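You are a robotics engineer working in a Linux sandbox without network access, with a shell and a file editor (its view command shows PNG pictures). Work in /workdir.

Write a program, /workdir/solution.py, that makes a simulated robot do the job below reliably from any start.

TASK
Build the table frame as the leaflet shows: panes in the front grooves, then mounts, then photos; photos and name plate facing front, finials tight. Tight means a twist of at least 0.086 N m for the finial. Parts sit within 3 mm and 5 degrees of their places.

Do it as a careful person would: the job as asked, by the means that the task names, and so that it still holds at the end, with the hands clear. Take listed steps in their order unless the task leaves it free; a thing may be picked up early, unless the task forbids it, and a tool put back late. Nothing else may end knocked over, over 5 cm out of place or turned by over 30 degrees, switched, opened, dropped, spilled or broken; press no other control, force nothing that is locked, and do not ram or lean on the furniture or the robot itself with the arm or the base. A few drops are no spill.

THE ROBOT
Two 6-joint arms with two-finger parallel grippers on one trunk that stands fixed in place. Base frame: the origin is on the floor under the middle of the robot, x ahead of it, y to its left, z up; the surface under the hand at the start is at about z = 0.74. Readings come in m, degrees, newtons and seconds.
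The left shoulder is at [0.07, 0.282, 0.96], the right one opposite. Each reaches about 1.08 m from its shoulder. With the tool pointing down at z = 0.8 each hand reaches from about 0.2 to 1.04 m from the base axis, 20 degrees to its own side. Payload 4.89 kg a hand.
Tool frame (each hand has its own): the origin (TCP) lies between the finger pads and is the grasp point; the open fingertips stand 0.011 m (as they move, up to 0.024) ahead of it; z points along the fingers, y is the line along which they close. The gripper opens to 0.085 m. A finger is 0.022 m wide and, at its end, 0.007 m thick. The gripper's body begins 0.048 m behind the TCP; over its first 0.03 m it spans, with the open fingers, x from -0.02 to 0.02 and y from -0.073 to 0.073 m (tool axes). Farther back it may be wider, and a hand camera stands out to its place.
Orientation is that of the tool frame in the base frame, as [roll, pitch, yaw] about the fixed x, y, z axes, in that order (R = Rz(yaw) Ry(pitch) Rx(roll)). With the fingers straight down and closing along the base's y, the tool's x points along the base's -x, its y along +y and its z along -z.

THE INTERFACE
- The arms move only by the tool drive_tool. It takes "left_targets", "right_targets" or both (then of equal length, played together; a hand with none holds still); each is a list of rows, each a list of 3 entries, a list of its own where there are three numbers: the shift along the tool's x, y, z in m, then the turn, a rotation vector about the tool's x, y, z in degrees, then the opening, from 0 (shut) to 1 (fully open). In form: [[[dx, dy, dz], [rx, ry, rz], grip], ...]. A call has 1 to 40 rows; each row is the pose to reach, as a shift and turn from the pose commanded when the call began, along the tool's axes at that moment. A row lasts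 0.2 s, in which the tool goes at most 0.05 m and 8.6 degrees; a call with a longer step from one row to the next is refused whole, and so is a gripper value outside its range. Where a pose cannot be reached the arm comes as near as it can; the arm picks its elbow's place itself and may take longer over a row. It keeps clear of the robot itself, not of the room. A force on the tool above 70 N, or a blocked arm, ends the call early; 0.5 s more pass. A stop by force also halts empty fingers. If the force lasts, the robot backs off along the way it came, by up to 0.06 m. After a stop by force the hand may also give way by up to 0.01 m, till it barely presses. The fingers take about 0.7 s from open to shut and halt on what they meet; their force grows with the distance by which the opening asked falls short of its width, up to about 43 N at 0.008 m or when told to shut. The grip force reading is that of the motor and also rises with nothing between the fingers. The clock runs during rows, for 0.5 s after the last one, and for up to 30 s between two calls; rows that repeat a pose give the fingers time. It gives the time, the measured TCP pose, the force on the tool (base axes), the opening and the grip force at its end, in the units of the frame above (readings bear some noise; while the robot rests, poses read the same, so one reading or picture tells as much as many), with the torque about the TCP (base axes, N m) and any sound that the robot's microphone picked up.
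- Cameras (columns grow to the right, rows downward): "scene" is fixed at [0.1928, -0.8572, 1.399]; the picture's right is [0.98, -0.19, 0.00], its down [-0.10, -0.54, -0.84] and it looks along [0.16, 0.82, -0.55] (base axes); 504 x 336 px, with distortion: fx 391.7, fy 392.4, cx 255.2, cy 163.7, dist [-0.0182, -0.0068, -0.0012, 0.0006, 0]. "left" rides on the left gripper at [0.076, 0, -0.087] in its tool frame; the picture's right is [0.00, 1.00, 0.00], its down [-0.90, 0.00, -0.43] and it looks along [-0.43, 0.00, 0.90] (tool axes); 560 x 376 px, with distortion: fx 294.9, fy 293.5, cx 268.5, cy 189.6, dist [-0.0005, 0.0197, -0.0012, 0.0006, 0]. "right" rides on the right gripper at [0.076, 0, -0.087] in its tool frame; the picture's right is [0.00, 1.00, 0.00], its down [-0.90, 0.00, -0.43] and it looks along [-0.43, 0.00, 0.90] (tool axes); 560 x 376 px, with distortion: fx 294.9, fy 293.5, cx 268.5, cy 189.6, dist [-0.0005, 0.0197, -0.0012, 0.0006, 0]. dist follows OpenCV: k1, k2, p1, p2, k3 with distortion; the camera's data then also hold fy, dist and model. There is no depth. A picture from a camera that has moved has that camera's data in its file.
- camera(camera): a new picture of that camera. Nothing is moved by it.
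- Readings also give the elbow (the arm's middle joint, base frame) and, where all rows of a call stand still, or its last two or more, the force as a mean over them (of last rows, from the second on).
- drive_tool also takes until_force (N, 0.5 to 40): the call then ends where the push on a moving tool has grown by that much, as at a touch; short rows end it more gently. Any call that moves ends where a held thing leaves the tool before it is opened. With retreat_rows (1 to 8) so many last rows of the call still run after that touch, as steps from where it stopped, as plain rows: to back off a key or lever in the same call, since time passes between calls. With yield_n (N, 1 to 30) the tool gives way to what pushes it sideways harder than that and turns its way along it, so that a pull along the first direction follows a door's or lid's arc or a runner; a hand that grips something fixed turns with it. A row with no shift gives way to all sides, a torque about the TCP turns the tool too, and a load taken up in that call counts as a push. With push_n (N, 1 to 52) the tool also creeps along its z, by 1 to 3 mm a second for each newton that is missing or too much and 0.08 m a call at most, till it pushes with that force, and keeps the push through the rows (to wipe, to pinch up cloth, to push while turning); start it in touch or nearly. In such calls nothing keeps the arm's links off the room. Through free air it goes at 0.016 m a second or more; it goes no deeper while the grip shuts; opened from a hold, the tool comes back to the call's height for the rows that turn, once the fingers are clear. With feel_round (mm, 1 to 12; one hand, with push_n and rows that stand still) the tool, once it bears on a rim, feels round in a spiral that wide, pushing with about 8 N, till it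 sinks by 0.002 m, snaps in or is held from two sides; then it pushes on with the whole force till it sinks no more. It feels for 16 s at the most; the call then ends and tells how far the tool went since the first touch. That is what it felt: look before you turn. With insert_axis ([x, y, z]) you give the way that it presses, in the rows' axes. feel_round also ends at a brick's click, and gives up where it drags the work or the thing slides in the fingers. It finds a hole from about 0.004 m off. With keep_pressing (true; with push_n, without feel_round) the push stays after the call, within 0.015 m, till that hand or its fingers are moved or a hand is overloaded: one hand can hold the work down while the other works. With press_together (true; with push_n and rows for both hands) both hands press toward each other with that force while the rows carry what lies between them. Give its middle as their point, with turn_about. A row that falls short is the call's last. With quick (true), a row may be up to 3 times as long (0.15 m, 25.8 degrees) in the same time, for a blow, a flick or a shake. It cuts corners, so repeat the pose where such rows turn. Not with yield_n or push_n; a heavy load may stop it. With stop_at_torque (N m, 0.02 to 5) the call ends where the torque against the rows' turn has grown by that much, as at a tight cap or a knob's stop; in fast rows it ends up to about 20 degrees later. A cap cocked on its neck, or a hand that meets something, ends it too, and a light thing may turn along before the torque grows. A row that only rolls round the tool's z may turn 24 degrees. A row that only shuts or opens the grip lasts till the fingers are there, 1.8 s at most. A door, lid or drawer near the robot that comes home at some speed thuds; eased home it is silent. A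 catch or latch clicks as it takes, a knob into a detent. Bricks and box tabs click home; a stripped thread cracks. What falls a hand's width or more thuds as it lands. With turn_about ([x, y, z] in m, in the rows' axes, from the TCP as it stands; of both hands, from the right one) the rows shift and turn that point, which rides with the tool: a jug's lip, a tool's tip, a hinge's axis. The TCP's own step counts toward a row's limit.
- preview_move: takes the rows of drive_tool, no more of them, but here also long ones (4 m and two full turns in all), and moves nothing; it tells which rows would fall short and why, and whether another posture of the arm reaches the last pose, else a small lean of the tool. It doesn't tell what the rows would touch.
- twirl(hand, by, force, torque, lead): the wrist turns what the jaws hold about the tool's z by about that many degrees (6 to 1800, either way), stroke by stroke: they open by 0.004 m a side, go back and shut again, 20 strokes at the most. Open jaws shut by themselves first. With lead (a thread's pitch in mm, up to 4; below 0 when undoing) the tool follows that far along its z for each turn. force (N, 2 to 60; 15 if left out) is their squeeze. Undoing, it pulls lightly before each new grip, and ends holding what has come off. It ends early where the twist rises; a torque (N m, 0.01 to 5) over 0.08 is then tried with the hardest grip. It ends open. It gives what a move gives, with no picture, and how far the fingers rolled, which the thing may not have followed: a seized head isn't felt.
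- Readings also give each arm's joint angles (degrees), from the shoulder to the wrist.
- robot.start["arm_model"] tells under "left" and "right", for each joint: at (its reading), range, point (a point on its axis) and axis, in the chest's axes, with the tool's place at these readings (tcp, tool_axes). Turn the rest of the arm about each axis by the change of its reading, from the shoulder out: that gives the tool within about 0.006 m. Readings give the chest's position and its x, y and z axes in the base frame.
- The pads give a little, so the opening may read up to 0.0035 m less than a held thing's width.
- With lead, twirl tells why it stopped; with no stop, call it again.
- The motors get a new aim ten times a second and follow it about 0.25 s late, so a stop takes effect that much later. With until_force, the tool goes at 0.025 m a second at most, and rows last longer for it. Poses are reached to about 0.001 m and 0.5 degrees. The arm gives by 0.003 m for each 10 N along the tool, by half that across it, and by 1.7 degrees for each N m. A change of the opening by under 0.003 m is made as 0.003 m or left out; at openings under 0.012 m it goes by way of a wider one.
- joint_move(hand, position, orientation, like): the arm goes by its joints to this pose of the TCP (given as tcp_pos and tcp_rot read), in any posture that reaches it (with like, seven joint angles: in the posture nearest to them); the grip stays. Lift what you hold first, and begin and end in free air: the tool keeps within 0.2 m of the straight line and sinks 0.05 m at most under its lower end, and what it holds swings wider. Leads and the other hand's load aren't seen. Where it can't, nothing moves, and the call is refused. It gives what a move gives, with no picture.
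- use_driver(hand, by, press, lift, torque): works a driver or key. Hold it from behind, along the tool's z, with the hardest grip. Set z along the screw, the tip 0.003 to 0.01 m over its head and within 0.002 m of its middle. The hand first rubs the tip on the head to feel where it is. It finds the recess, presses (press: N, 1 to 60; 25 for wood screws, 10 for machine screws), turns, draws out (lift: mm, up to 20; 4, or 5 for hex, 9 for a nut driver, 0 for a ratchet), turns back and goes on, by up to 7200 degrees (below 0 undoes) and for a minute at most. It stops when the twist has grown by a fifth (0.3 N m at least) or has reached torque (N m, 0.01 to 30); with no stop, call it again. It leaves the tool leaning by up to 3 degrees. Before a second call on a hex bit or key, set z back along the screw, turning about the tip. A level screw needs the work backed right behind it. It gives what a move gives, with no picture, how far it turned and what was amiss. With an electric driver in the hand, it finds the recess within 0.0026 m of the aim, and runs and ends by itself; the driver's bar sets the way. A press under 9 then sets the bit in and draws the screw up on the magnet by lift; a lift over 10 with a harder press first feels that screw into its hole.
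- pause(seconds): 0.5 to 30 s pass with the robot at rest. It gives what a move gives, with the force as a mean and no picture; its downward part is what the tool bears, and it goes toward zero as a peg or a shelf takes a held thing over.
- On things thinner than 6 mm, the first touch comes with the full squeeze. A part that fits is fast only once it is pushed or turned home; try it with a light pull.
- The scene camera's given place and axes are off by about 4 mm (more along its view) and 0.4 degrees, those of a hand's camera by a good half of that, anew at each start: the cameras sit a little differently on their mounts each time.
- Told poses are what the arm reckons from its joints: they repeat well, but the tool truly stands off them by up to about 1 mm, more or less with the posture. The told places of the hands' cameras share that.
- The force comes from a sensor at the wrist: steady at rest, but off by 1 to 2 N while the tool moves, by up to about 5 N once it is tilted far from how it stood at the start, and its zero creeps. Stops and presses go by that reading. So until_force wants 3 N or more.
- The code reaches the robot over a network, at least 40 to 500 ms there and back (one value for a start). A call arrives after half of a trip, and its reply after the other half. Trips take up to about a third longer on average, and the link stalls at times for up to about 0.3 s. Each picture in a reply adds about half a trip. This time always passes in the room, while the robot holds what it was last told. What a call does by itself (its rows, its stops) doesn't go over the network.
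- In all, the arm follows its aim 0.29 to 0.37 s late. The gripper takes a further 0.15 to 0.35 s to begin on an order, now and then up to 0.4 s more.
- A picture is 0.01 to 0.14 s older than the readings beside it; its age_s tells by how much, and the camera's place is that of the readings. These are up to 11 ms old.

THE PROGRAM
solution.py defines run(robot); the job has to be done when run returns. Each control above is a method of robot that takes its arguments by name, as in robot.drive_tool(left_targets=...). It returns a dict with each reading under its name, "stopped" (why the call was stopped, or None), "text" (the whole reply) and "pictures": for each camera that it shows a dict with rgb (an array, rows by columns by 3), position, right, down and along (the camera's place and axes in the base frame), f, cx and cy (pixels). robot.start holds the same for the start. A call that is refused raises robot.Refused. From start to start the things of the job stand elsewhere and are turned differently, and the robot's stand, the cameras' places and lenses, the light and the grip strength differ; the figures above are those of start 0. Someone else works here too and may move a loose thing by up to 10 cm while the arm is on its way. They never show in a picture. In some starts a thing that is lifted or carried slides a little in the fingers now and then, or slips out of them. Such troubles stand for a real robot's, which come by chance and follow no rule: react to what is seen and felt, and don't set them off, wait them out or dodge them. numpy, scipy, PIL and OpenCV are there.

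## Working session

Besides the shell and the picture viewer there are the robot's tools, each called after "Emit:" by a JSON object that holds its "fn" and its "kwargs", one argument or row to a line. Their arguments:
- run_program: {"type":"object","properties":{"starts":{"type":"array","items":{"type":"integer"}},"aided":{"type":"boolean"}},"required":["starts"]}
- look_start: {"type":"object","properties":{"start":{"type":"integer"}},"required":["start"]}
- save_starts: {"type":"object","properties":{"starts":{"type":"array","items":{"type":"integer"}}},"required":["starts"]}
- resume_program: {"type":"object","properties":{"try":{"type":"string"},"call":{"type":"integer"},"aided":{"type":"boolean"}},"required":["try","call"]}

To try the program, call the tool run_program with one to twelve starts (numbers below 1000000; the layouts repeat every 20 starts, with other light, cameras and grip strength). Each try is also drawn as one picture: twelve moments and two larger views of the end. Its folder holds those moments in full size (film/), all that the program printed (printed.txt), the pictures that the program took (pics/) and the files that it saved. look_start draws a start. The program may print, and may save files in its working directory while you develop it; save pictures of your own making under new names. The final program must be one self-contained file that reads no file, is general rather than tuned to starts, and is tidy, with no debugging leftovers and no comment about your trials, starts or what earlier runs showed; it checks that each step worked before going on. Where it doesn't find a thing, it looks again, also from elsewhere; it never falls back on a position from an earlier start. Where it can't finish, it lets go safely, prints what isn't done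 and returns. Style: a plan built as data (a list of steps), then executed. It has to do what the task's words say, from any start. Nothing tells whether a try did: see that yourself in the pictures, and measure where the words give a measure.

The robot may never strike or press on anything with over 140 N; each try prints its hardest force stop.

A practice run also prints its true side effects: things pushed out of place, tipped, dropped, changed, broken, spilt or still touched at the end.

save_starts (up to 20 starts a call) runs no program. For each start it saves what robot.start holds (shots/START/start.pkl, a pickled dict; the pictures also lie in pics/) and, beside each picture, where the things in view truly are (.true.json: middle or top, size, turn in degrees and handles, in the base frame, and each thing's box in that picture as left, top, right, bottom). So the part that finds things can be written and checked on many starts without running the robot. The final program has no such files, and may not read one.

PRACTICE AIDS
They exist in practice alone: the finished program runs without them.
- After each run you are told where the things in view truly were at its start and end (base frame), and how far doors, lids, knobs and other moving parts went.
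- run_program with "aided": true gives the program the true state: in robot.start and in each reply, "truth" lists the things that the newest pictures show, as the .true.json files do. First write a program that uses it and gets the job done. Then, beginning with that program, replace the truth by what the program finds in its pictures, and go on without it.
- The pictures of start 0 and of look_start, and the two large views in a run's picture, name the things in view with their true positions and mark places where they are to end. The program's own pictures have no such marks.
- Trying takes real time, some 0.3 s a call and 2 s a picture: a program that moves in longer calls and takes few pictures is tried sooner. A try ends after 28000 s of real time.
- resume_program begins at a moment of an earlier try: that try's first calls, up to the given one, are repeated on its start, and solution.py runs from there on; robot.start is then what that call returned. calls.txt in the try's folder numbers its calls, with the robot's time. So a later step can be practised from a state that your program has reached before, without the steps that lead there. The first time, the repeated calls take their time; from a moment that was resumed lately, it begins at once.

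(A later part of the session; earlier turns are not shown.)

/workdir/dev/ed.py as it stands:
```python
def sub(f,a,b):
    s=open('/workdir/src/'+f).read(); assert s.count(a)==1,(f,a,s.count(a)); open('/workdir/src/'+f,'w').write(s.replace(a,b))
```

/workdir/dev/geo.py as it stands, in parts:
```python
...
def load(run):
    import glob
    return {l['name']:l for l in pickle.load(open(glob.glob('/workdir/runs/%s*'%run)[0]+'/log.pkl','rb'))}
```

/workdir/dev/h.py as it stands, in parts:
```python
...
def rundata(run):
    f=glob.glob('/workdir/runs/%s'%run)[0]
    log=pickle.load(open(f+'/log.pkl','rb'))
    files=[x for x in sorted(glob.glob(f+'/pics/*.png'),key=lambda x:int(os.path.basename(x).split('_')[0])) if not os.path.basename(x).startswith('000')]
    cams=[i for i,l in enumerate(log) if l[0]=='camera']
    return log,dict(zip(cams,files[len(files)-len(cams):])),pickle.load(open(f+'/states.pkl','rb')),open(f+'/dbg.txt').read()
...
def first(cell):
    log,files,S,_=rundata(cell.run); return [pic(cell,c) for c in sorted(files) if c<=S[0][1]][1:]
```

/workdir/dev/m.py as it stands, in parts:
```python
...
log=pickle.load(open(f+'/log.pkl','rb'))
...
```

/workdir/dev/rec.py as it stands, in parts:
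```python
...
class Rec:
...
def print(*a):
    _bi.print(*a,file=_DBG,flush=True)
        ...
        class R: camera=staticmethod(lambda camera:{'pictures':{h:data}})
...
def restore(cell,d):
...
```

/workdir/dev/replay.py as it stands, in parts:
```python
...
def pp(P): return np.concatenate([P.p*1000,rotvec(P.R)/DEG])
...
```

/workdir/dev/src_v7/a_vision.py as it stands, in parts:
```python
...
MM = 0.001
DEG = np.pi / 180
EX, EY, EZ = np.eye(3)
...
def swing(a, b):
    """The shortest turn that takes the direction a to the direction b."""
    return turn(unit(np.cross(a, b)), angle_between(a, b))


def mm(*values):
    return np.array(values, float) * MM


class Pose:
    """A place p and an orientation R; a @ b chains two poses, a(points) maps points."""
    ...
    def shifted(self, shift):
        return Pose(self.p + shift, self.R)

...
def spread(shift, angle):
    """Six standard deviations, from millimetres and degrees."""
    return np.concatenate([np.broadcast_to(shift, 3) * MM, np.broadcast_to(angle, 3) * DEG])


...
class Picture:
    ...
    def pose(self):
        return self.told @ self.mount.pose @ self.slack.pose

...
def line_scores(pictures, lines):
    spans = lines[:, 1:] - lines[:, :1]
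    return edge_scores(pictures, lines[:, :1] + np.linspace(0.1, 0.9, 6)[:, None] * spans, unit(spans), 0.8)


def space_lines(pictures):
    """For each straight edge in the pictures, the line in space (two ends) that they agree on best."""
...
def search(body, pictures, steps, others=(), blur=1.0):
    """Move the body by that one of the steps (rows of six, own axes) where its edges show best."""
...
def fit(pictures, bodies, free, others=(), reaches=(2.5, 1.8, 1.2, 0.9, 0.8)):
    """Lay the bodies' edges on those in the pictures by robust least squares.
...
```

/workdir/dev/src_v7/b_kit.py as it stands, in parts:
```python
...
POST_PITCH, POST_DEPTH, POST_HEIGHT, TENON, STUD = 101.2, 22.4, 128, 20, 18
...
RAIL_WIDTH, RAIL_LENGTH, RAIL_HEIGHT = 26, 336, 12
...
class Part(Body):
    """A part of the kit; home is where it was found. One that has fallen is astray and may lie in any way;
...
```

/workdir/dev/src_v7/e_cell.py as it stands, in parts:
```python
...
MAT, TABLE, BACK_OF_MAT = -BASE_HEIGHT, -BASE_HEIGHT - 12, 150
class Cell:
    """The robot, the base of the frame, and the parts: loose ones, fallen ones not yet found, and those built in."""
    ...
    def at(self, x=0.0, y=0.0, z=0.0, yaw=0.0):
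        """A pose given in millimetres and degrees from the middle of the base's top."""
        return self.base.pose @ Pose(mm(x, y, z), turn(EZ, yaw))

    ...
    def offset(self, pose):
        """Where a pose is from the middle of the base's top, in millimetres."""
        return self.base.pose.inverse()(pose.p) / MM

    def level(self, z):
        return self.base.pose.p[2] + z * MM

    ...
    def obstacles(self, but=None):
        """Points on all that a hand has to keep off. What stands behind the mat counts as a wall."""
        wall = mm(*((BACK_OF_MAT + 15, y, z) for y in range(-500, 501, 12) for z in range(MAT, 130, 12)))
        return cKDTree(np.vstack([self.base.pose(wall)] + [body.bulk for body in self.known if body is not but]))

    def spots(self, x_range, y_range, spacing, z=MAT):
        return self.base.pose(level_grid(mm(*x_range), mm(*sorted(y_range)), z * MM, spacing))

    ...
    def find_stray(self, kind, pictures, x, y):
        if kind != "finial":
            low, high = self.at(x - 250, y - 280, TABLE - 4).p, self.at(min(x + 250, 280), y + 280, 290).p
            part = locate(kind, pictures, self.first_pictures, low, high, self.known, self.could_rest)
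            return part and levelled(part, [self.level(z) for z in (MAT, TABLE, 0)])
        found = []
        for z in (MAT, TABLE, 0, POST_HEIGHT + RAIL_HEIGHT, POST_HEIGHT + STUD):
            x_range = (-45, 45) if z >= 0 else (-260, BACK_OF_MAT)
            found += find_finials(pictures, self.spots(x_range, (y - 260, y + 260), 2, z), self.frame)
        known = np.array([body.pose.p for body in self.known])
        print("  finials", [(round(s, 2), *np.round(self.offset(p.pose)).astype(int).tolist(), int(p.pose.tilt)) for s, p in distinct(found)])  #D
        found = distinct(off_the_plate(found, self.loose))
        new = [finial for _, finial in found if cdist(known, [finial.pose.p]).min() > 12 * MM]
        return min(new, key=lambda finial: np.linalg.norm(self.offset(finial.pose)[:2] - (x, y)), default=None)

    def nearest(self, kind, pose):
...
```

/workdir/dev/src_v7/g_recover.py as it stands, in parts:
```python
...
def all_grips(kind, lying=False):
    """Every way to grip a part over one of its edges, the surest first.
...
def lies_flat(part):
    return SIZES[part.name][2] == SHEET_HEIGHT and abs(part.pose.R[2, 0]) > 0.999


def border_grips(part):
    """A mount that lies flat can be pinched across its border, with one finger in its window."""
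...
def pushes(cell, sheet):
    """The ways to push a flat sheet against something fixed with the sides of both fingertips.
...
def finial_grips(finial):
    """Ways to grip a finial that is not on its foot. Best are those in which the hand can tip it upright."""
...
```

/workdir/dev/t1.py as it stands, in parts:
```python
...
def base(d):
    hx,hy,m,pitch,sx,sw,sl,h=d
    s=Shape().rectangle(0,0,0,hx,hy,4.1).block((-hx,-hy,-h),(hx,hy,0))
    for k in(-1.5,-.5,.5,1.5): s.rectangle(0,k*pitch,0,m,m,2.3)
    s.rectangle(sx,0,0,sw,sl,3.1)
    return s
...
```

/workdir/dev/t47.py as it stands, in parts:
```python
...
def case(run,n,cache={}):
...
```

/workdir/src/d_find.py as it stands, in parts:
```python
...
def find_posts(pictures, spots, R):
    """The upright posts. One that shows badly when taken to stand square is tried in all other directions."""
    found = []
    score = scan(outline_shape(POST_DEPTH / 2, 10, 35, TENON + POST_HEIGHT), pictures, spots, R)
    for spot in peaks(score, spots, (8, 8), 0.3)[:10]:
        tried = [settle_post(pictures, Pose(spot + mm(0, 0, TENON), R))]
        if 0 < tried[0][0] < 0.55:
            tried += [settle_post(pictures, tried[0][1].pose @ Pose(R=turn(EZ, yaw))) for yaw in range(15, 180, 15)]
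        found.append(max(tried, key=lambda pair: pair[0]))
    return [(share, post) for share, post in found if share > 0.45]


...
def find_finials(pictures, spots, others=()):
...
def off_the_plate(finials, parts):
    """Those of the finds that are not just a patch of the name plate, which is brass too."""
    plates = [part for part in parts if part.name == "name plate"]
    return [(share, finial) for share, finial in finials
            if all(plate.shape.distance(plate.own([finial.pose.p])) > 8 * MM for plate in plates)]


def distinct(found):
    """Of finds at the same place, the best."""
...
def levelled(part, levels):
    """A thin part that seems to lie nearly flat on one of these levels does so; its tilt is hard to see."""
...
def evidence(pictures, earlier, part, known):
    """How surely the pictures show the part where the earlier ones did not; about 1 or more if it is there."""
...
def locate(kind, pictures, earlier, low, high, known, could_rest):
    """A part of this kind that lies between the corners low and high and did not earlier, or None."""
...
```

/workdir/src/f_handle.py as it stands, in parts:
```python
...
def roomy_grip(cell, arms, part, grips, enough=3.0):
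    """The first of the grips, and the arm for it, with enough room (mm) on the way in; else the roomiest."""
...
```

```bash
cd /workdir; python3 - <<'P'
exec(open('dev/ed.py').read())
sub('e_cell.py','''        if kind != "finial":
            low, high = self.at(x - 250, y - 280, TABLE - 4).p, self.at(min(x + 250, 280), y + 280, 290).p
            part = locate(kind, pictures, self.first_pictures, low, high, self.known, self.could_rest)
            return part and levelled(part, [self.level(z) for z in (MAT, TABLE, 0)])
        found = []
        for z in (MAT, TABLE, 0, POST_HEIGHT + RAIL_HEIGHT, POST_HEIGHT + STUD):
            x_range = (-45, 45) if z >= 0 else (-260, BACK_OF_MAT)
            found += find_finials(pictures, self.spots(x_range, (y - 260, y + 260), 2, z), self.frame)
        known = np.array([body.pose.p for body in self.known])
        print("  finials", [(round(s, 2), *np.round(self.offset(p.pose)).astype(int).tolist(), int(p.pose.tilt)) for s, p in distinct(found)])  #D
        found = distinct(off_the_plate(found, self.loose))
        new = [finial for _, finial in found if cdist(known, [finial.pose.p]).min() > 12 * MM]
        return min(new, key=lambda finial: np.linalg.norm(self.offset(finial.pose)[:2] - (x, y)), default=None)
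''','''        """A part of this kind near (x, y) that is none of the known ones, or None."""
        found, x_range, y_range = [], (-260, BACK_OF_MAT), (y - 260, y + 260)
        if kind == "finial":
            for z in (MAT, TABLE, 0, POST_HEIGHT + RAIL_HEIGHT, POST_HEIGHT + STUD):
                found += find_finials(pictures, self.spots((-45, 45) if z >= 0 else x_range, y_range, 2, z), self.frame)
            found = off_the_plate(found, self.loose)
        else:
            low, high = self.at(x - 250, y - 280, TABLE - 4).p, self.at(min(x + 250, 280), y + 280, 290).p
            part = locate(kind, pictures, self.first_pictures, low, high, self.known, self.could_rest)
            if part or not kind.endswith("post"):
                return part and levelled(part, [self.level(z) for z in (MAT, TABLE, 0)])
            found = find_posts(pictures, self.spots(x_range, y_range, 2.5), self.base.pose.R)
        known = np.array([body.pose.p for body in self.known])
        print("  strays", [(p.name, round(s, 2), *np.round(self.offset(p.pose)).astype(int).tolist(), int(p.pose.tilt)) for s, p in distinct(found)])  #D
        new = [part for _, part in distinct(found) if part.name == kind and cdist(known, [part.pose.p]).min() > 12 * MM]
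        return min(new, key=lambda part: np.linalg.norm(self.offset(part.pose)[:2] - (x, y)), default=None)
''')
P
cat dev/replay.py | head -20
cat > dev/t61.py <<'P'
exec(open('/workdir/dev/t47.py').read().split("if __name__")[0])
for run in sys.argv[1:]:
  for n in [s[1] for s in rundata(run)[2] if str(s[0]).startswith('seek')]:
    cell,kind,P,x,y=case(run,n); t=time.time()
    part=cell.find_stray(kind,P,x,y)
    print(run,n,kind,part and (cell.offset(Pose(part.middle)).round(),pp(part.pose)[3:]),round(time.time()-t),flush=True)
    if part and lies_flat(part):
        cell.loose.append(part); print('   pushes',[(round(p.cost),p.arm.name,round(p.gap),p.ahead) for p in sorted(pushes(cell,part),key=lambda p:p.cost)[:3]])
P
(python3 dev/t61.py 025_start169 > /tmp/a.txt 2>&1 & python3 dev/t61.py 025_start166 > /tmp/b.txt 2>&1; wait); cut -c1-260 /tmp/a.txt /tmp/b.txt; nproc
```

```text
import sys; sys.path.insert(0,'/workdir/dev')
import pickle,glob,os,time,json
for _f in sorted(glob.glob('/workdir/src/[a-y]_*.py')):
    exec(compile(open(_f).read(),_f,'exec'))
np.set_printoptions(precision=2, suppress=True, linewidth=170)
def st(s): return np.concatenate([s[:3]*1000,s[3:]/DEG])
def pp(P): return np.concatenate([P.p*1000,rotvec(P.R)/DEG])
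class _C: pass
def loadlog(folder):
    """returns log, list of pictures (with .arm, .call, .tool, .truth), cell"""
    folder=glob.glob('/workdir/runs/%s'%folder)[0]
    log=pickle.load(open(folder+'/log.pkl','rb'))
    files=[f for f in sorted(glob.glob(folder+'/pics/*.png'),key=lambda f:int(os.path.basename(f).split('_')[0])) if not os.path.basename(f).startswith('000')]
    files=files[len(files)-sum(l[0]=='camera' for l in log):]
    cell=_C(); cell.readings=log[0][2]; cell.robot=_C(); cell.arms={1:Arm(cell,'left'),-1:Arm(cell,'right')}
    pics=[]; k=0
    for i,(name,kw,o) in enumerate(log):
        if name=='camera':
            h=kw['camera']; f=files[k]; k+=1; assert h in f,(h,f)
            if h=='scene': continue
  locate end post 80 [ 0.28  0.1  -0.01 -0.06 -0.07 -0.07] [640.25 -24.95 747.21  36.51   3.53 -83.43]
  strays [('end post', np.float64(0.64), -80, -208, -10, 0)]
025_start169 90 end post (array([ -80., -208.,   54.]), array([-0. , -0. , 80.3])) 35
  locate double post 80 [ 0.1   0.02  0.02  0.01 -0.01 -0.05] [553.54 251.15 826.02   6.81 -19.38  35.38]
  strays [('end post', np.float64(0.79), -145, 250, -10, 0), ('end post', np.float64(0.61), 0, -50, -10, 0), ('end post', np.float64(0.58), 0, 51, -10, 0), ('end post', np.float64(0.48), 99, 278, -10, 0)]
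025_start166 114 double post None 76
  locate sunset photo 80 [1.01 0.7  0.68 0.51 0.41 0.4 ] [ 301.87 -404.38  752.09    0.1     0.16  179.98]
025_start166 238 sunset photo (array([-160., -354.,   34.]), array([  0.1 ,   0.16, 179.98])) 13
  locate pane 80 [0.78 0.72 0.69 0.65 0.63 0.59] [ 261.81  179.76  867.13 -177.55    0.35   20.52]
025_start166 376 pane None 42
  locate pane 80 [1.07 0.72 0.71 0.69 0.69 0.67] [ 634.64  -35.73  746.05 -121.04   -3.81  128.53]
025_start166 418 pane (array([109.,  15., -32.]), array([-121.04,   -3.81,  128.53])) 48
  strays [('finial', np.float64(0.81), -163, -80, -14, 0), ('finial', np.float64(0.81), -1, 50, 156, 0), ('finial', np.float64(0.76), -163, 140, -15, 0)]
025_start166 545 finial (array([-163.,  140.,  -15.]), array([ 0., -0.,  0.])) 9
  strays [('finial', np.float64(0.78), -163, -140, -14, 0), ('finial', np.float64(0.75), 0, 51, 156, 0), ('finial', np.float64(0.74), 0, 152, 156, 0), ('finial', np.float64(0.67), 1, -51, 162, 0)]
025_start166 600 finial (array([  1., -51., 162.]), array([ 0., -0.,  0.])) 17
2
```

```bash
cd /workdir; grep -h "found" runs/0[12]*/dbg.txt | grep -o "('[a-z ]*', 0\.[0-9]*" | grep -E "end|doub" | sort -t, -k2 -n | uniq -c | sed -n '1,14p'; sed -n 124,136p runs/025_start166/dbg.txt | cut -c1-200; grep -i pane runs/025_start166/*.txt | grep -v dbg.txt | cut -c1-200 | head; ls runs/025_start166 | head -20; cat dev/m.py; cat dev/show.py | head -30
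```

```text
      1 ('end po', 0.25
      1 ('end po', 0.26
      5 ('end po', 0.27
      2 ('end po', 0.29
      1 ('end po', 0.38
      1 ('end po', 0.39
      1 ('end po', 0.43
      1 ('end po', 0.46
      1 ('end po', 0.56
      1 ('double', 0.58
      1 ('double', 0.64
      1 ('double', 0.66
      3 ('double', 0.67
      2 ('double', 0.68
  take pane 2.3 [ 0.32 -0.1  -0.38 -0.19 -0.1  -0.06] [-0.7  0.8  0.5] 18.8
  watch 0.78 [ 0.23  0.07 -0.08  0.11 -0.09 -0.04] 2.3 412
  DROP pane [ -7.88   0.24 157.76]
pane 2: dropped
     #414 drive l t=774 [ 454.5  -49.2 1075.1] [-179.6, 0.4, 90.1] F [-1.4, 0.9, 0.0] w 0.02 heard: thud
  VIEWS 'pane' [420, 422, 424, 426, 428, 431, 433, 435, 437, 439, 441]
  guess 0.52 [-0.19 -0.42 10.56 -0.24  0.17 -0.02]
  guess 0.33 [ 0.15 -7.59 -0.1   0.51 -3.95 -0.32]
  locate pane 80 [1.1  1.07 0.75 0.72 0.69 0.66] [464.64  51.09 915.69 179.59  -1.17   2.51]
  sought pane [  6.18 100.46   7.04] [-0.39 -1.6  -0.74] True
  GAVE UP the pane lies where the fingers cannot get at it
STEP 12 pane 2 [None] 445
  inspect pane 0.76 [-159.95  365.91  -29.41] [ 0.12  0.55  0.27 -0.   -0.   -0.19]
calls.txt
dbg.txt
film
film.png
fits.pkl
log.pkl
pics
printed.txt
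solution.py
states.pkl
import sys,glob,os,pickle,cv2,numpy as np
run=sys.argv[1]; out=sys.argv[2]; calls=sys.argv[3:]
f='/workdir/runs/'+run
log=pickle.load(open(f+'/log.pkl','rb'))
files=[x for x in sorted(glob.glob(f+'/pics/*.png'),key=lambda x:int(os.path.basename(x).split('_')[0])) if not os.path.basename(x).startswith('000')]
cams=[i for i,l in enumerate(log) if l[0]=='camera']; F=dict(zip(cams,files[len(files)-len(cams):]))
ims=[]
for c in calls:
    crop=None
    if ':' in c: c,*crop=c.split(':'); crop=list(map(int,crop))
    c=min(F,key=lambda k:abs(k-int(c))); im=cv2.imread(F[c])
    if crop: x,y,r=crop; im=im[max(y-r*2//3,0):y+r*2//3,max(x-r,0):x+r]
    im=cv2.resize(im,(560,376),interpolation=cv2.INTER_CUBIC); cv2.putText(im,str(c),(5,20),0,0.7,(0,255,255),2); ims.append(im)
n=3 if len(ims)>4 else 2
while len(ims)%n: ims.append(ims[0]*0)
cv2.imwrite(out,np.vstack([np.hstack(ims[i:i+n]) for i in range(0,len(ims),n)]))
import pickle,cv2,numpy as np,sys,glob
def last(): return sorted(glob.glob('/workdir/runs/*'))[-1]
def show(run,names,out='a',z=1.8,crop=None,cols=2):
    L=pickle.load(open((run or last())+'/log.pkl','rb'))
    D={l['name']:l for l in L}
    ims=[]
    for n in names:
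        c=crop
        if isinstance(n,tuple): n,c=n
        im=D[n]['pic']['rgb'][:,:,::-1]
        if c: im=im[c[1]:c[3],c[0]:c[2]]
        im=cv2.resize(im,None,fx=z,fy=z,interpolation=cv2.INTER_CUBIC)
        cv2.putText(im,n,(5,20),0,0.7,(0,255,255),2); ims.append(im)
    while len(ims)%cols: ims.append(ims[0]*0)
    cv2.imwrite('/workdir/v/%s.png'%out,np.vstack([np.hstack(ims[i:i+cols]) for i in range(0,len(ims),cols)]))
```

```bash
cd /workdir; grep -nE "found.*\('(end po|double)', 0\.(39|43|46|56|58)" runs/0[12]*/dbg.txt | cut -c1-330; python3 dev/m.py 025_start166 v/a.png 420 426 428 431 439 441
```

```text
runs/014_start2/dbg.txt:78:  found [('end po', 0.43, -145, 253, 0), ('mount', 0.74, 100, 365, 0), ('mount', 0.66, 100, 245, 0), ('pane', 0.7, -160, 365, 0), ('pane', 0.63, -75, 365, 0), ('pane', 0.58, 10, 365, 0), ('boat p', 0.75, 70, -358, 0), ('sunset', 0.82, -160, -358, 0), ('mount', 0.77, 100, -240, 0), ('hill p', 0.82, -45,
runs/022_start142/dbg.txt:269:  found [('end po', 0.56, 93, 416, 0), ('boat p', 0.4, 96, 363, 0)]
runs/022_start142/dbg.txt:270:  found [('double', 0.58, 93, 416, 0)]
runs/025_start169/dbg.txt:70:  found [('mount', 0.78, 100, 365, 0), ('mount', 0.7, 100, 245, 0), ('pane', 0.72, -75, 365, 0), ('pane', 0.6, 10, 364, 0), ('pane', 0.75, -160, 365, 0), ('end po', 0.39, -80, -209, 0), ('boat p', 0.69, 70, -358, 0), ('sunset', 0.74, -160, -358, 0), ('hill p', 0.72, -45, -372, 0), ('mount', 0.66, 100
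runs/025_start169/dbg.txt:73:  found [('mount', 0.77, 100, 365, 0), ('mount', 0.71, 100, 245, 0), ('pane', 0.69, -75, 365, 0), ('pane', 0.61, 10, 364, 0), ('pane', 0.74, -160, 365, 0), ('end po', 0.46, -79, -209, 0), ('boat p', 0.69, 70, -358, 0), ('sunset', 0.71, -160, -358, 0), ('hill p', 0.74, -45, -372, 0), ('mount', 0.63, 1
```

View /workdir/v/a.png

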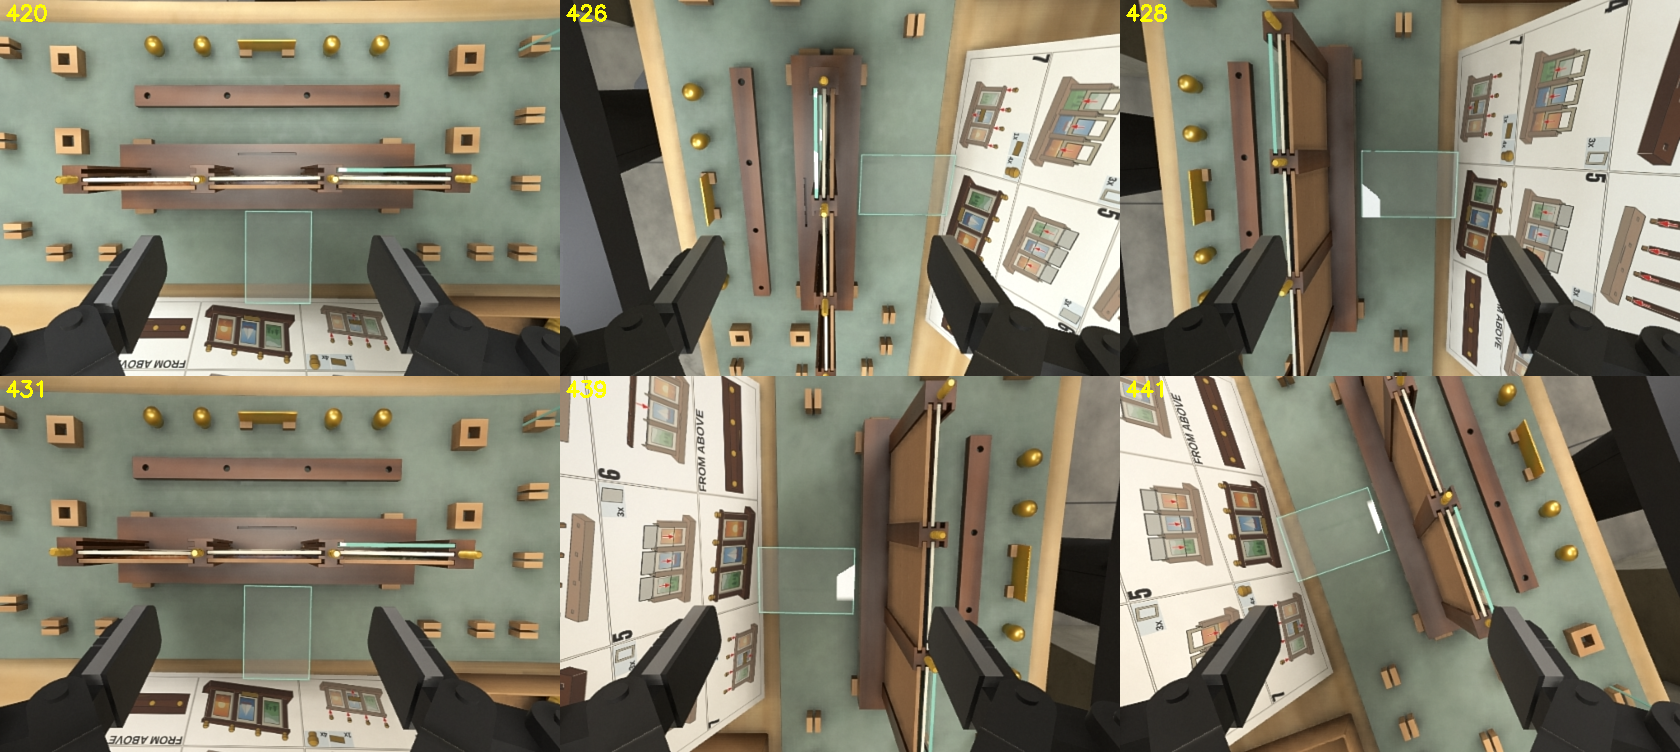

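```bash
cd /workdir; cat > dev/t62.py <<'P'
exec(open('/workdir/dev/t47.py').read().split("if __name__")[0])
cell,kind,P,x,y=case('025_start166',418)
part=cell.find_stray(kind,P,x,y)
c=part.pose(mm((0,-44,0),(0,44,0),(0,-44,127),(0,44,127)))
print([cell.offset(Pose(p)) for p in c])
print(fit(P,[part],{part:spread(3,3)},cell.known,(1.5,1,0.8))[part],[cell.offset(Pose(p)) for p in part.pose(mm((0,-44,0),(0,44,0),(0,-44,127),(0,44,127)))])
print(evidence(P,cell.first_pictures,part,cell.known))
z=cell.level(MAT)
part.pose = Pose(R=swing(part.pose.R[:, 0] * np.sign(part.pose.R[2, 0]), EZ) @ part.pose.R) .shifted(part.pose.p)
m=part.middle; part.pose=part.pose.shifted((0,0,z+1.4*MM-m[2]))
print(fit(P,[part],{part:spread([0.01,3,3],[3,0.01,0.01])},cell.known,(2.5,1.5,1,0.8))[part],[cell.offset(Pose(p)) for p in part.pose(mm((0,-44,0),(0,44,0),(0,-44,127),(0,44,127)))])
print(evidence(P,cell.first_pictures,part,cell.known))
cell.loose.append(part); print('   pushes',[(round(p.cost),p.arm.name,round(p.gap),p.ahead) for p in sorted(pushes(cell,part),key=lambda p:p.cost)[:3]])
for arms in ([cell.arms[1],cell.arms[-1]],):
    try: print(roomy_grip(cell,arms,part,border_grips(part)+all_grips(kind,lying=True)))
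    except Missing as e: print(e)
P
python3 dev/t62.py
```

```text
  locate pane 80 [1.07 0.72 0.71 0.69 0.69 0.67] [ 634.64  -35.73  746.05 -121.04   -3.81  128.53]
[array([173.25,  58.48, -32.47]), array([172.08, -29.28, -38.82]), array([ 46.48,  59.61, -24.82]), array([ 45.32, -28.15, -31.16])]
0.7700662531507494 [array([173.36,  58.46, -31.85]), array([172.33, -29.41, -36.55]), array([ 46.5 ,  59.64, -25.97]), array([ 45.47, -28.23, -30.67])]
1.1374292687320149
0.8786831720910891 [array([173.49,  58.73, -28.6 ]), array([172.78, -29.27, -28.6 ]), array([ 46.5 ,  59.76, -28.6 ]), array([ 45.78, -28.23, -28.6 ])]
1.1052860385900338
   pushes []
the pane lies where the fingers cannot get at it
```

```bash
cd /workdir; ls shots | head -30 | tr '\n' ' '; python3 - <<'P'
import json,glob
for s in sorted(glob.glob('shots/*'),key=lambda s:int(s.split('/')[1]))[:20]:
    T={}
    for f in glob.glob(s+'/pics/*.true.json')+glob.glob(s+'/*.true.json'):
        d=json.load(open(f)); d=d if isinstance(d,list) else d.get('things',d)
        for t in d: T[t['name']]=t
    if s.endswith('/0'): print(list(T)); print([t for n,t in T.items() if 'leaf' in n])
P
```

```text
0 1 10 11 12 13 14 15 16 17 18 19 2 3 4 5 6 7 8 9 ['end post', 'double grooved post', 'small pane', 'small window mount', 'hill photo', 'boat photo', 'sunset photo', 'top rail', 'name plate', 'finial']
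[]
```

View /workdir/start0/pics/000_scene.png

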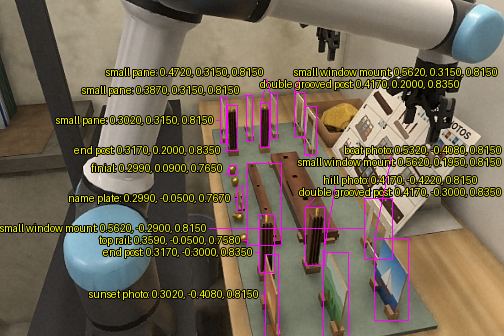

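```bash
cd /workdir; for r in 014 015 016 017 018 019 020 021 022 023 024 025; do echo "$r runs $(ls -d runs/${r}_* | wc -l) drops $(cat runs/${r}_*/dbg.txt | grep -cE ': dropped') slips $(cat runs/${r}_*/dbg.txt | grep -c 'slipped out')"; done; grep -E -B4 "GAVE|Stopping" runs/01[4-9]*/dbg.txt runs/02*/dbg.txt | grep -E "GAVE|Stopping|sought" | cut -c6-170
```

```text
014 runs 6 drops 33 slips 9
015 runs 10 drops 13 slips 2
016 runs 1 drops 0 slips 0
017 runs 1 drops 0 slips 0
018 runs 8 drops 0 slips 6
019 runs 1 drops 0 slips 0
020 runs 1 drops 0 slips 0
021 runs 1 drops 0 slips 0
022 runs 4 drops 30 slips 1
023 runs 8 drops 0 slips 8
024 runs 12 drops 0 slips 3
025 runs 8 drops 25 slips 4
014_start15/dbg.txt:  GAVE UP the double post could not be fitted in 8 attempts
014_start16/dbg.txt-  sought pane [-35.88 156.74  11.03] [ 87.94  22.01 -22.21] True
014_start16/dbg.txt:  GAVE UP the pane lies where the fingers cannot get at it
014_start16/dbg.txt:  GAVE UP the finial could not be fitted in 8 attempts
014_start16/dbg.txt:  GAVE UP the name plate could not be fitted in 8 attempts
014_start17/dbg.txt:  GAVE UP the pane could not be fitted in 8 attempts
014_start17/dbg.txt:  GAVE UP the finial could not be fitted in 8 attempts
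014_start18/dbg.txt-  sought mount [  91.25 -308.41  -28.69] [-37.9   84.26  37.32] True
014_start18/dbg.txt:  GAVE UP the mount lies where the fingers cannot get at it
014_start19/dbg.txt-  sought pane [180.19  -9.05 -27.54] [ -0.3  -89.76   0.35] True
014_start19/dbg.txt:  GAVE UP the pane lies where the fingers cannot get at it
014_start2/dbg.txt-  sought mount [130.99 -49.55 -29.13] [ 68.46 -69.05  68.76] True
014_start2/dbg.txt:  GAVE UP the mount lies where the fingers cannot get at it
014_start2/dbg.txt-  sought pane [ 129.42 -176.2   -28.84] [-69.58 -67.43 -69.25] True
014_start2/dbg.txt:  GAVE UP the pane lies where the fingers cannot get at it
015_start102/dbg.txt-  sought finial [158.56 202.87 -31.02] [ 107.64   33.35 -107.64] True
015_start102/dbg.txt:  GAVE UP the finial lies where the fingers cannot get at it
015_start102/dbg.txt-  sought finial [158.68 202.67 -31.09] [ 107.39   33.69 -107.39] True
015_start102/dbg.txt:  GAVE UP the finial lies where the fingers cannot get at it
015_start102/dbg.txt-  sought name plate [ 83.21 535.81 -39.64] [-21.05 -91.74 -17.01] True
015_start102/dbg.txt:  GAVE UP the name plate could not be fitted in 12 attempts
015_start104/dbg.txt:  GAVE UP the rail lies where the fingers cannot get at it
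015_start108/dbg.txt-  sought name plate [-70.03   1.47 -29.01] [-0.37 86.21  0.19] True
015_start108/dbg.txt:  GAVE UP the name plate lies where the fingers cannot get at it
016_start108/dbg.txt:Stopping: the name plate could not be fitted in 4 attempts
017_start108/dbg.txt:Stopping: the name plate could not be fitted in 3 attempts
018_start121/dbg.txt:Stopping: the finial could not be fitted in 12 attempts
018_start124/dbg.txt:Stopping: the finial could not be fitted in 12 attempts
018_start127/dbg.txt-  sought mount [  12.96 -341.83  -28.95] [-66.05  70.51  67.19] True
018_start127/dbg.txt:Stopping: the mount lies where the fingers cannot get at it
022_start140/dbg.txt-  sought finial [-141.71   34.77  -30.75] [ 62.41  73.42 -62.41] True
022_start140/dbg.txt:  GAVE UP the finial could not be fitted in 12 attempts
022_start140/dbg.txt-  sought name plate [-153.95   18.97  -29.  ] [ 9.39 89.64 -9.39] True
022_start140/dbg.txt:  GAVE UP the name plate lies where the fingers cannot get at it
022_start141/dbg.txt-  sought end post [  8.03  43.37 -18.8 ] [   0.19   -0.84 -146.11] True
022_start141/dbg.txt:  GAVE UP the end post lies where the fingers cannot get at it
022_start142/dbg.txt-  sought pane [120.1   97.6  -24.14] [  1.82 -71.18  -1.62] True
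022_start142/dbg.txt:  GAVE UP the pane lies where the fingers cannot get at it
022_start142/dbg.txt-  sought pane [  74.77 -133.56  -11.49] [-77.49 -53.72 -52.8 ] True
022_start142/dbg.txt:  GAVE UP the pane lies where the fingers cannot get at it
022_start142/dbg.txt-  sought pane [118.76 101.1  -31.84] [  1.73 -69.23  -0.28] True
022_start142/dbg.txt:  GAVE UP the pane lies where the fingers cannot get at it
022_start142/dbg.txt:  GAVE UP the finial could not be fitted in 12 attempts
022_start142/dbg.txt:  GAVE UP the finial could not be fitted in 12 attempts
022_start142/dbg.txt-  sought name plate [ 96.74 -87.79 -26.19] [  4.9  -48.89  -1.54] True
022_start142/dbg.txt:  GAVE UP the name plate lies where the fingers cannot get at it
022_start143/dbg.txt:  GAVE UP the finial could not be fitted in 12 attempts
025_start164/dbg.txt:  GAVE UP no finial is to be seen
025_start165/dbg.txt-  sought mount [33.92 68.15  0.29] [ 0.   -9.63  0.23] True
025_start165/dbg.txt:  GAVE UP the mount lies where the fingers cannot get at it
025_start166/dbg.txt-  sought pane [  6.18 100.46   7.04] [-0.39 -1.6  -0.74] True
025_start166/dbg.txt:  GAVE UP the pane lies where the fingers cannot get at it
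025_start169/dbg.txt:  GAVE UP the end post could not be fitted in 12 attempts
```

```bash
cd /workdir; cat > dev/t63.py <<'P'
exec(open('/workdir/dev/t47.py').read().split("if __name__")[0])
# orthographic views of the bench at the mat's level and leaflet lines
ims=[]
for run in sorted(glob.glob('/workdir/runs/025*')):
    run=os.path.basename(run); cell=load(run,'survey'); P=first(cell)
    L=space_lines(P[:3]+P[8:11]+P[16:])
    O=np.array([[cell.offset(Pose(p)) for p in l] for l in L])
    O=O[(O[:,:,0].min(axis=1)>150)&(O[:,:,0].max(axis=1)<450)&(np.abs(O[:,:,1]).max(axis=1)<300)&(np.linalg.norm(O[:,1]-O[:,0],axis=1)>50)]
    sc=line_scores(P,np.array([cell.base.pose(o*MM) for o in O])); O=O[np.argsort(-sc)[:7]]
    print(run,cell.base.pose.p,[o.round().astype(int).tolist() for o in O],flush=True)
P
timeout 550 python3 dev/t63.py 2>&1 | cut -c1-420
```

```text
025_start164 [ 0.46 -0.05  0.78] [[[183, 53, -16], [176, 2, -18]], [[175, -54, -26], [182, 53, -14]], [[176, -54, -28], [183, 53, -16]], [[175, -53, -27], [182, 55, -15]], [[176, -54, -28], [183, 55, -15]], [[175, -53, -27], [183, 55, -15]], [[176, -54, -28], [183, 55, -16]]]
025_start165 [ 0.46 -0.05  0.78] [[[181, 0, -14], [176, -107, -26]], [[176, -107, -26], [181, 1, -14]], [[176, -106, -26], [180, -1, -14]], [[175, -108, -26], [180, -1, -14]], [[175, -108, -26], [180, -1, -14]], [[176, -108, -27], [180, 0, -14]], [[177, -71, -21], [180, 1, -13]]]
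025_start166 [ 0.46 -0.05  0.78] [[[174, -73, -26], [183, 35, -15]], [[174, -72, -26], [182, 36, -14]], [[175, -73, -27], [183, 36, -15]], [[173, -74, -25], [183, 34, -15]], [[183, 33, -15], [173, -73, -25]], [[182, 33, -14], [175, -72, -27]], [[175, -73, -28], [183, 34, -16]]]
025_start167 [ 0.46 -0.05  0.78] [[[185, -25, -25], [190, 55, -16]], [[182, -49, -26], [189, 60, -14]], [[184, -50, -28], [190, 58, -15]], [[183, -50, -27], [191, 59, -15]], [[183, -50, -27], [190, 59, -15]], [[183, -50, -27], [190, 58, -15]], [[183, -51, -28], [189, 58, -14]]]
025_start168 [ 0.46 -0.05  0.78] [[[174, -51, -27], [181, 43, -16]], [[171, -65, -26], [179, 42, -14]], [[172, -65, -26], [179, 41, -14]], [[171, -66, -26], [179, 42, -14]], [[179, 42, -14], [174, -26, -21]], [[172, -65, -27], [180, 43, -15]], [[172, -66, -27], [179, 42, -14]]]
025_start169 [ 0.46 -0.05  0.78] [[[174, -76, -27], [182, 31, -15]], [[173, -75, -26], [182, 33, -14]], [[173, -75, -27], [182, 33, -14]], [[173, -75, -26], [181, 31, -14]], [[174, -62, -25], [182, 33, -14]], [[182, 31, -16], [175, -62, -27]], [[182, 31, -16], [179, -21, -22]]]
025_start170 [ 0.46 -0.05  0.78] [[[183, 47, -17], [180, -10, -22]], [[183, 47, -17], [180, -7, -22]], [[182, 48, -15], [177, -61, -26]], [[183, 48, -16], [178, -59, -27]], [[177, -61, -26], [182, 48, -14]], [[177, -59, -26], [182, 48, -14]], [[177, -53, -25], [181, 49, -13]]]
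025_start171 [ 0.46 -0.    0.78] [[[174, -75, -27], [179, 32, -15]], [[174, -76, -27], [179, 32, -15]], [[175, -75, -28], [181, 32, -16]], [[175, -76, -28], [181, 32, -16]], [[175, -77, -28], [181, 34, -16]], [[176, -54, -25], [180, 32, -15]], [[174, -75, -27], [179, 33, -14]]]
```

```bash
cd /workdir; ls shots/0 shots/0/pics | head; python3 - <<'P'
import cv2,glob,numpy as np,pickle
ims=[]
for s in range(20):
    d=pickle.load(open('shots/%d/start.pkl'%s,'rb')); im=np.ascontiguousarray(np.array(d['pictures']['scene']['rgb'],np.uint8)[:,:,::-1])[30:336,150:490].copy()
    cv2.putText(im,str(s),(5,20),0,0.7,(0,255,255),2); ims.append(im)
cv2.imwrite('v/a.png',np.vstack([np.hstack(ims[i:i+5]) for i in range(0,20,5)]))
P
```

```text
shots/0:
pics
start.pkl

shots/0/pics:
000_left.json
000_left.png
000_left.true.json
000_right.json
000_right.png
```

View /workdir/v/a.png

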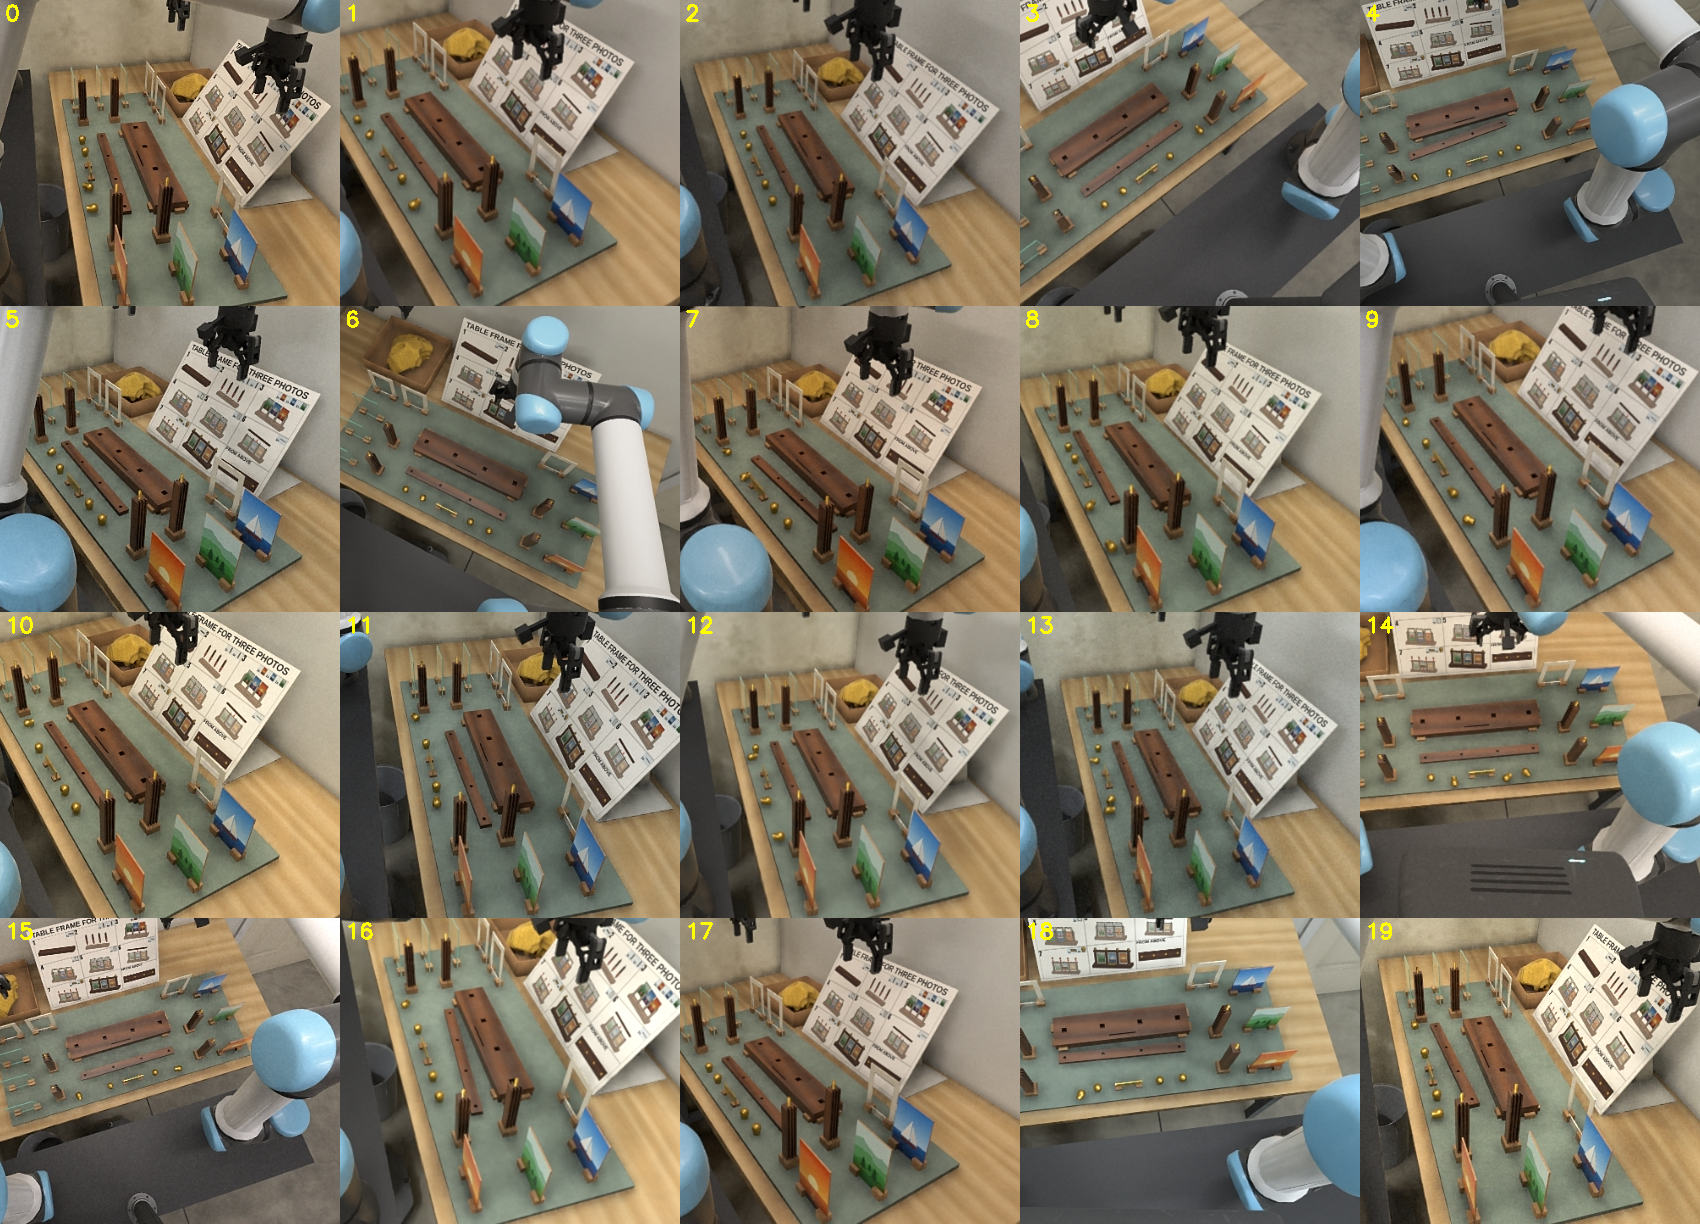

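```bash
cd /workdir; cat > dev/t63.py <<'P'
exec(open('/workdir/dev/t47.py').read().split("if __name__")[0])
ims=[]
for run in ['025_start164','025_start167','025_start168','025_start171']:
    cell=load(run,'survey'); P=first(cell)[:8]
    L=space_lines(P)
    O=np.array([[cell.offset(Pose(p)) for p in l] for l in L])
    O=O[(O[:,:,0].min(axis=1)>155)&(O[:,:,0].max(axis=1)<450)&(O[:,:,1].min(axis=1)>130)&(O[:,:,1].max(axis=1)<520)&(O[:,:,2].min(axis=1)>-45)&(np.linalg.norm(O[:,1]-O[:,0],axis=1)>40)]
    sc=line_scores(P,np.array([cell.base.pose(o*MM) for o in O])); K=[]
    for o,s in zip(O[np.argsort(-sc)],np.sort(-sc)):
        if all(np.linalg.norm(o.mean(0)-k.mean(0))>25 for k in K) and len(K)<9: K.append(o)
    print(run,[o.round().astype(int).tolist() for o in K],flush=True)
P
timeout 550 python3 dev/t63.py 2>&1 | cut -c1-520
```

```text
025_start164 [[[228, 207, 66], [206, 207, 27]], [[334, 311, 2], [310, 342, 32]], [[226, 130, 49], [226, 174, 55]], [[318, 344, 27], [291, 370, 47]], [[204, 349, -11], [238, 327, -18]], [[168, 192, -35], [169, 147, -37]], [[190, 207, 0], [168, 207, -36]], [[168, 414, -42], [169, 493, -42]], [[233, 245, 14], [325, 244, 14]]]
025_start167 [[[236, 211, 67], [211, 210, 23]], [[311, 344, 33], [337, 312, 1]], [[202, 210, 8], [175, 211, -37]], [[230, 245, 15], [327, 244, 11]], [[299, 364, 42], [327, 334, 18]], [[203, 351, -13], [245, 319, -18]], [[297, 438, 3], [250, 432, -10]], [[172, 210, -32], [179, 143, -40]], [[168, 418, -41], [169, 491, -42]]]
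025_start168 [[[226, 195, 66], [203, 195, 27]], [[335, 307, -1], [317, 334, 24]], [[314, 341, 29], [294, 373, 45]], [[165, 191, -34], [165, 149, -36]], [[203, 350, -10], [240, 322, -15]], [[327, 248, 13], [233, 248, 13]], [[168, 356, -42], [168, 423, -43]], [[168, 309, -43], [167, 386, -41]], [[298, 438, 5], [249, 431, -10]]]
025_start171 [[[226, 186, 70], [200, 185, 28]], [[194, 185, 14], [165, 185, -38]], [[310, 336, 30], [338, 310, -2]], [[201, 350, -9], [249, 320, -22]], [[365, 249, 13], [228, 248, 13]], [[368, 420, -34], [302, 377, 36]], [[298, 438, 3], [246, 431, -16]], [[280, 432, 27], [193, 408, 103]], [[168, 307, -41], [168, 382, -41]]]
```

```bash
cd /workdir; python3 - <<'P'
exec(open('dev/ed.py').read())
sub('e_cell.py','''        """Points on all that a hand has to keep off. What stands behind the mat counts as a wall."""
        wall = mm(*((BACK_OF_MAT + 15, y, z) for y in range(-500, 501, 12) for z in range(MAT, 130, 12)))
''','''        """Points on all that a hand has to keep off. The leaflet behind the mat counts as a wall that leans back."""
        wall = mm(*((BACK_OF_MAT + 16 + 0.55 * z, y, MAT + z) for y in range(-500, 501, 10) for z in range(0, 240, 10)))
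''')
sub('d_find.py','if share > 0.45]','if share > 0.52]')
sub('d_find.py','if 0 < tried[0][0] < 0.55:','if 0 < tried[0][0] < 0.6:')
sub('e_cell.py','cdist(known, [part.pose.p]).min() > 12 * MM]','cdist(known, [part.pose.p]).min() > 14 * MM]')
P
cat > dev/t64.py <<'P'
# geometric check of the cases that could not be got at
exec(open('/workdir/dev/h.py').read())
import re,builtins
def cases():
    for f in sorted(glob.glob('/workdir/runs/0[12]*/dbg.txt')):
        run=f.split('/')[3]; L=open(f).read().split('\n')
        for i,l in enumerate(L):
            if 'cannot get at it' in l and ('GAVE' in l or 'Stopping' in l):
                k=next((j for j in range(i,max(i-5,0),-1) if 'sought' in L[j]),None)
                if k is None: continue
                m=re.match(r'\s*sought ([a-z ]+) \[(.*?)\] \[(.*?)\]',L[k]); v=next(j for j in range(k,0,-1) if 'VIEWS' in L[j])
                n=int(re.search(r'\[(\d+)',L[v]).group(1)); yield run,n,m.group(1),np.array(m.group(2).split(),float),np.array(m.group(3).split(),float)
def setup(run,n,kind,p,r):
    f='/workdir/runs/'+run; log=pickle.load(open(f+'/log.pkl','rb')); S=pickle.load(open(f+'/states.pkl','rb'))
    t,n,d=[s for s in S if str(s[0]).startswith('seek') and s[1]<n][-1]
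    cell=Cell(types.SimpleNamespace(start=[l[2] for l in log[:n+1] if 'left_tcp_pos' in l[2]][-1])); restore(cell,d)
    cell.fixtures=[b for b in cell.fixtures if len(b.shape.blocks) and np.ptp(b.shape.blocks)>0]
    part=Part(kind,Pose(cell.base.pose(p*MM),Rotation.from_rotvec(r*DEG).as_matrix())); part.astray=True
    if kind!='finial': part=levelled(part,[cell.level(z) for z in (MAT,TABLE,0)])
    cell.loose.append(part); return cell,part
CASES=[c for c in cases() if c[0]!='025_start166']+[('025_start166',420,'pane',np.array([173.1,14.7,-28.6]),np.array([0,-90.,0]))]
def check(cell,part):
    kind=part.name; grips=finial_grips(part) if kind=='finial' else border_grips(part)+all_grips(kind,lying=True)
    try: arm,g=roomy_grip(cell,list(cell.arms.values()),part,grips); return 'grip'
    except Missing: pass
    return 'push' if lies_flat(part) and next(pushes(cell,part),None) else 'NONE'
if __name__=='__main__':
  print=lambda *a: None
  for i,c in enumerate(CASES):
    cell,part=setup(*c); t=time.time(); r=check(cell,part); o=np.array([cell.offset(Pose(p)) for p in part.bulk])
    builtins.print(i,c[0],c[1],c[2],r,o.min(0).round(),o.max(0).round(),len(cell.built),round(time.time()-t),flush=True)
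P
timeout 570 python3 dev/t64.py
```

```text
0 014_start16 523 pane NONE [-58.  30. -29.] [-14. 157.  51.] 11 72
1 014_start18 607 mount grip [  58. -338.  -30.] [ 209. -184.  -27.] 8 2
2 014_start19 669 pane NONE [ 53. -54. -30.] [180.  35. -27.] 11 1
3 014_start2 712 mount grip [  85. -177.  -30.] [175. -49. -27.] 8 1
4 014_start2 789 pane NONE [  85. -177.  -30.] [175. -49. -27.] 10 3
5 015_start102 628 finial NONE [148. 192. -42.] [176. 218. -21.] 14 1
6 015_start102 914 finial NONE [148. 192. -42.] [176. 218. -21.] 16 1
7 015_start108 623 name plate NONE [-70. -34. -30.] [-40.  37. -28.] 18 2
8 018_start127 271 mount grip [ -31. -345.  -30.] [  65. -212.  -27.] 8 1
9 022_start140 2501 name plate grip [-161.  -21.  -30.] [-118.   53.  -28.] 17 1
10 022_start141 571 end post NONE [ -8.  29. -39.] [ 23.  59. 127.] 3 6
11 022_start142 646 pane grip [ -1.  52. -27.] [121. 142.  20.] 10 14
12 022_start142 773 pane grip [  31. -134.  -29.] [117.  -6.   6.] 10 53
13 022_start142 856 pane NONE [ -1.  54. -34.] [120. 146.  16.] 10 47
14 022_start142 2136 name plate NONE [  73. -125.  -30.] [ 98. -53.  -3.] 13 25
15 025_start165 347 mount NONE [11. 24.  0.] [ 35. 113. 126.] 9 28
16 025_start166 420 pane NONE [ 46. -30. -30.] [173.  59. -27.] 11 1
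```

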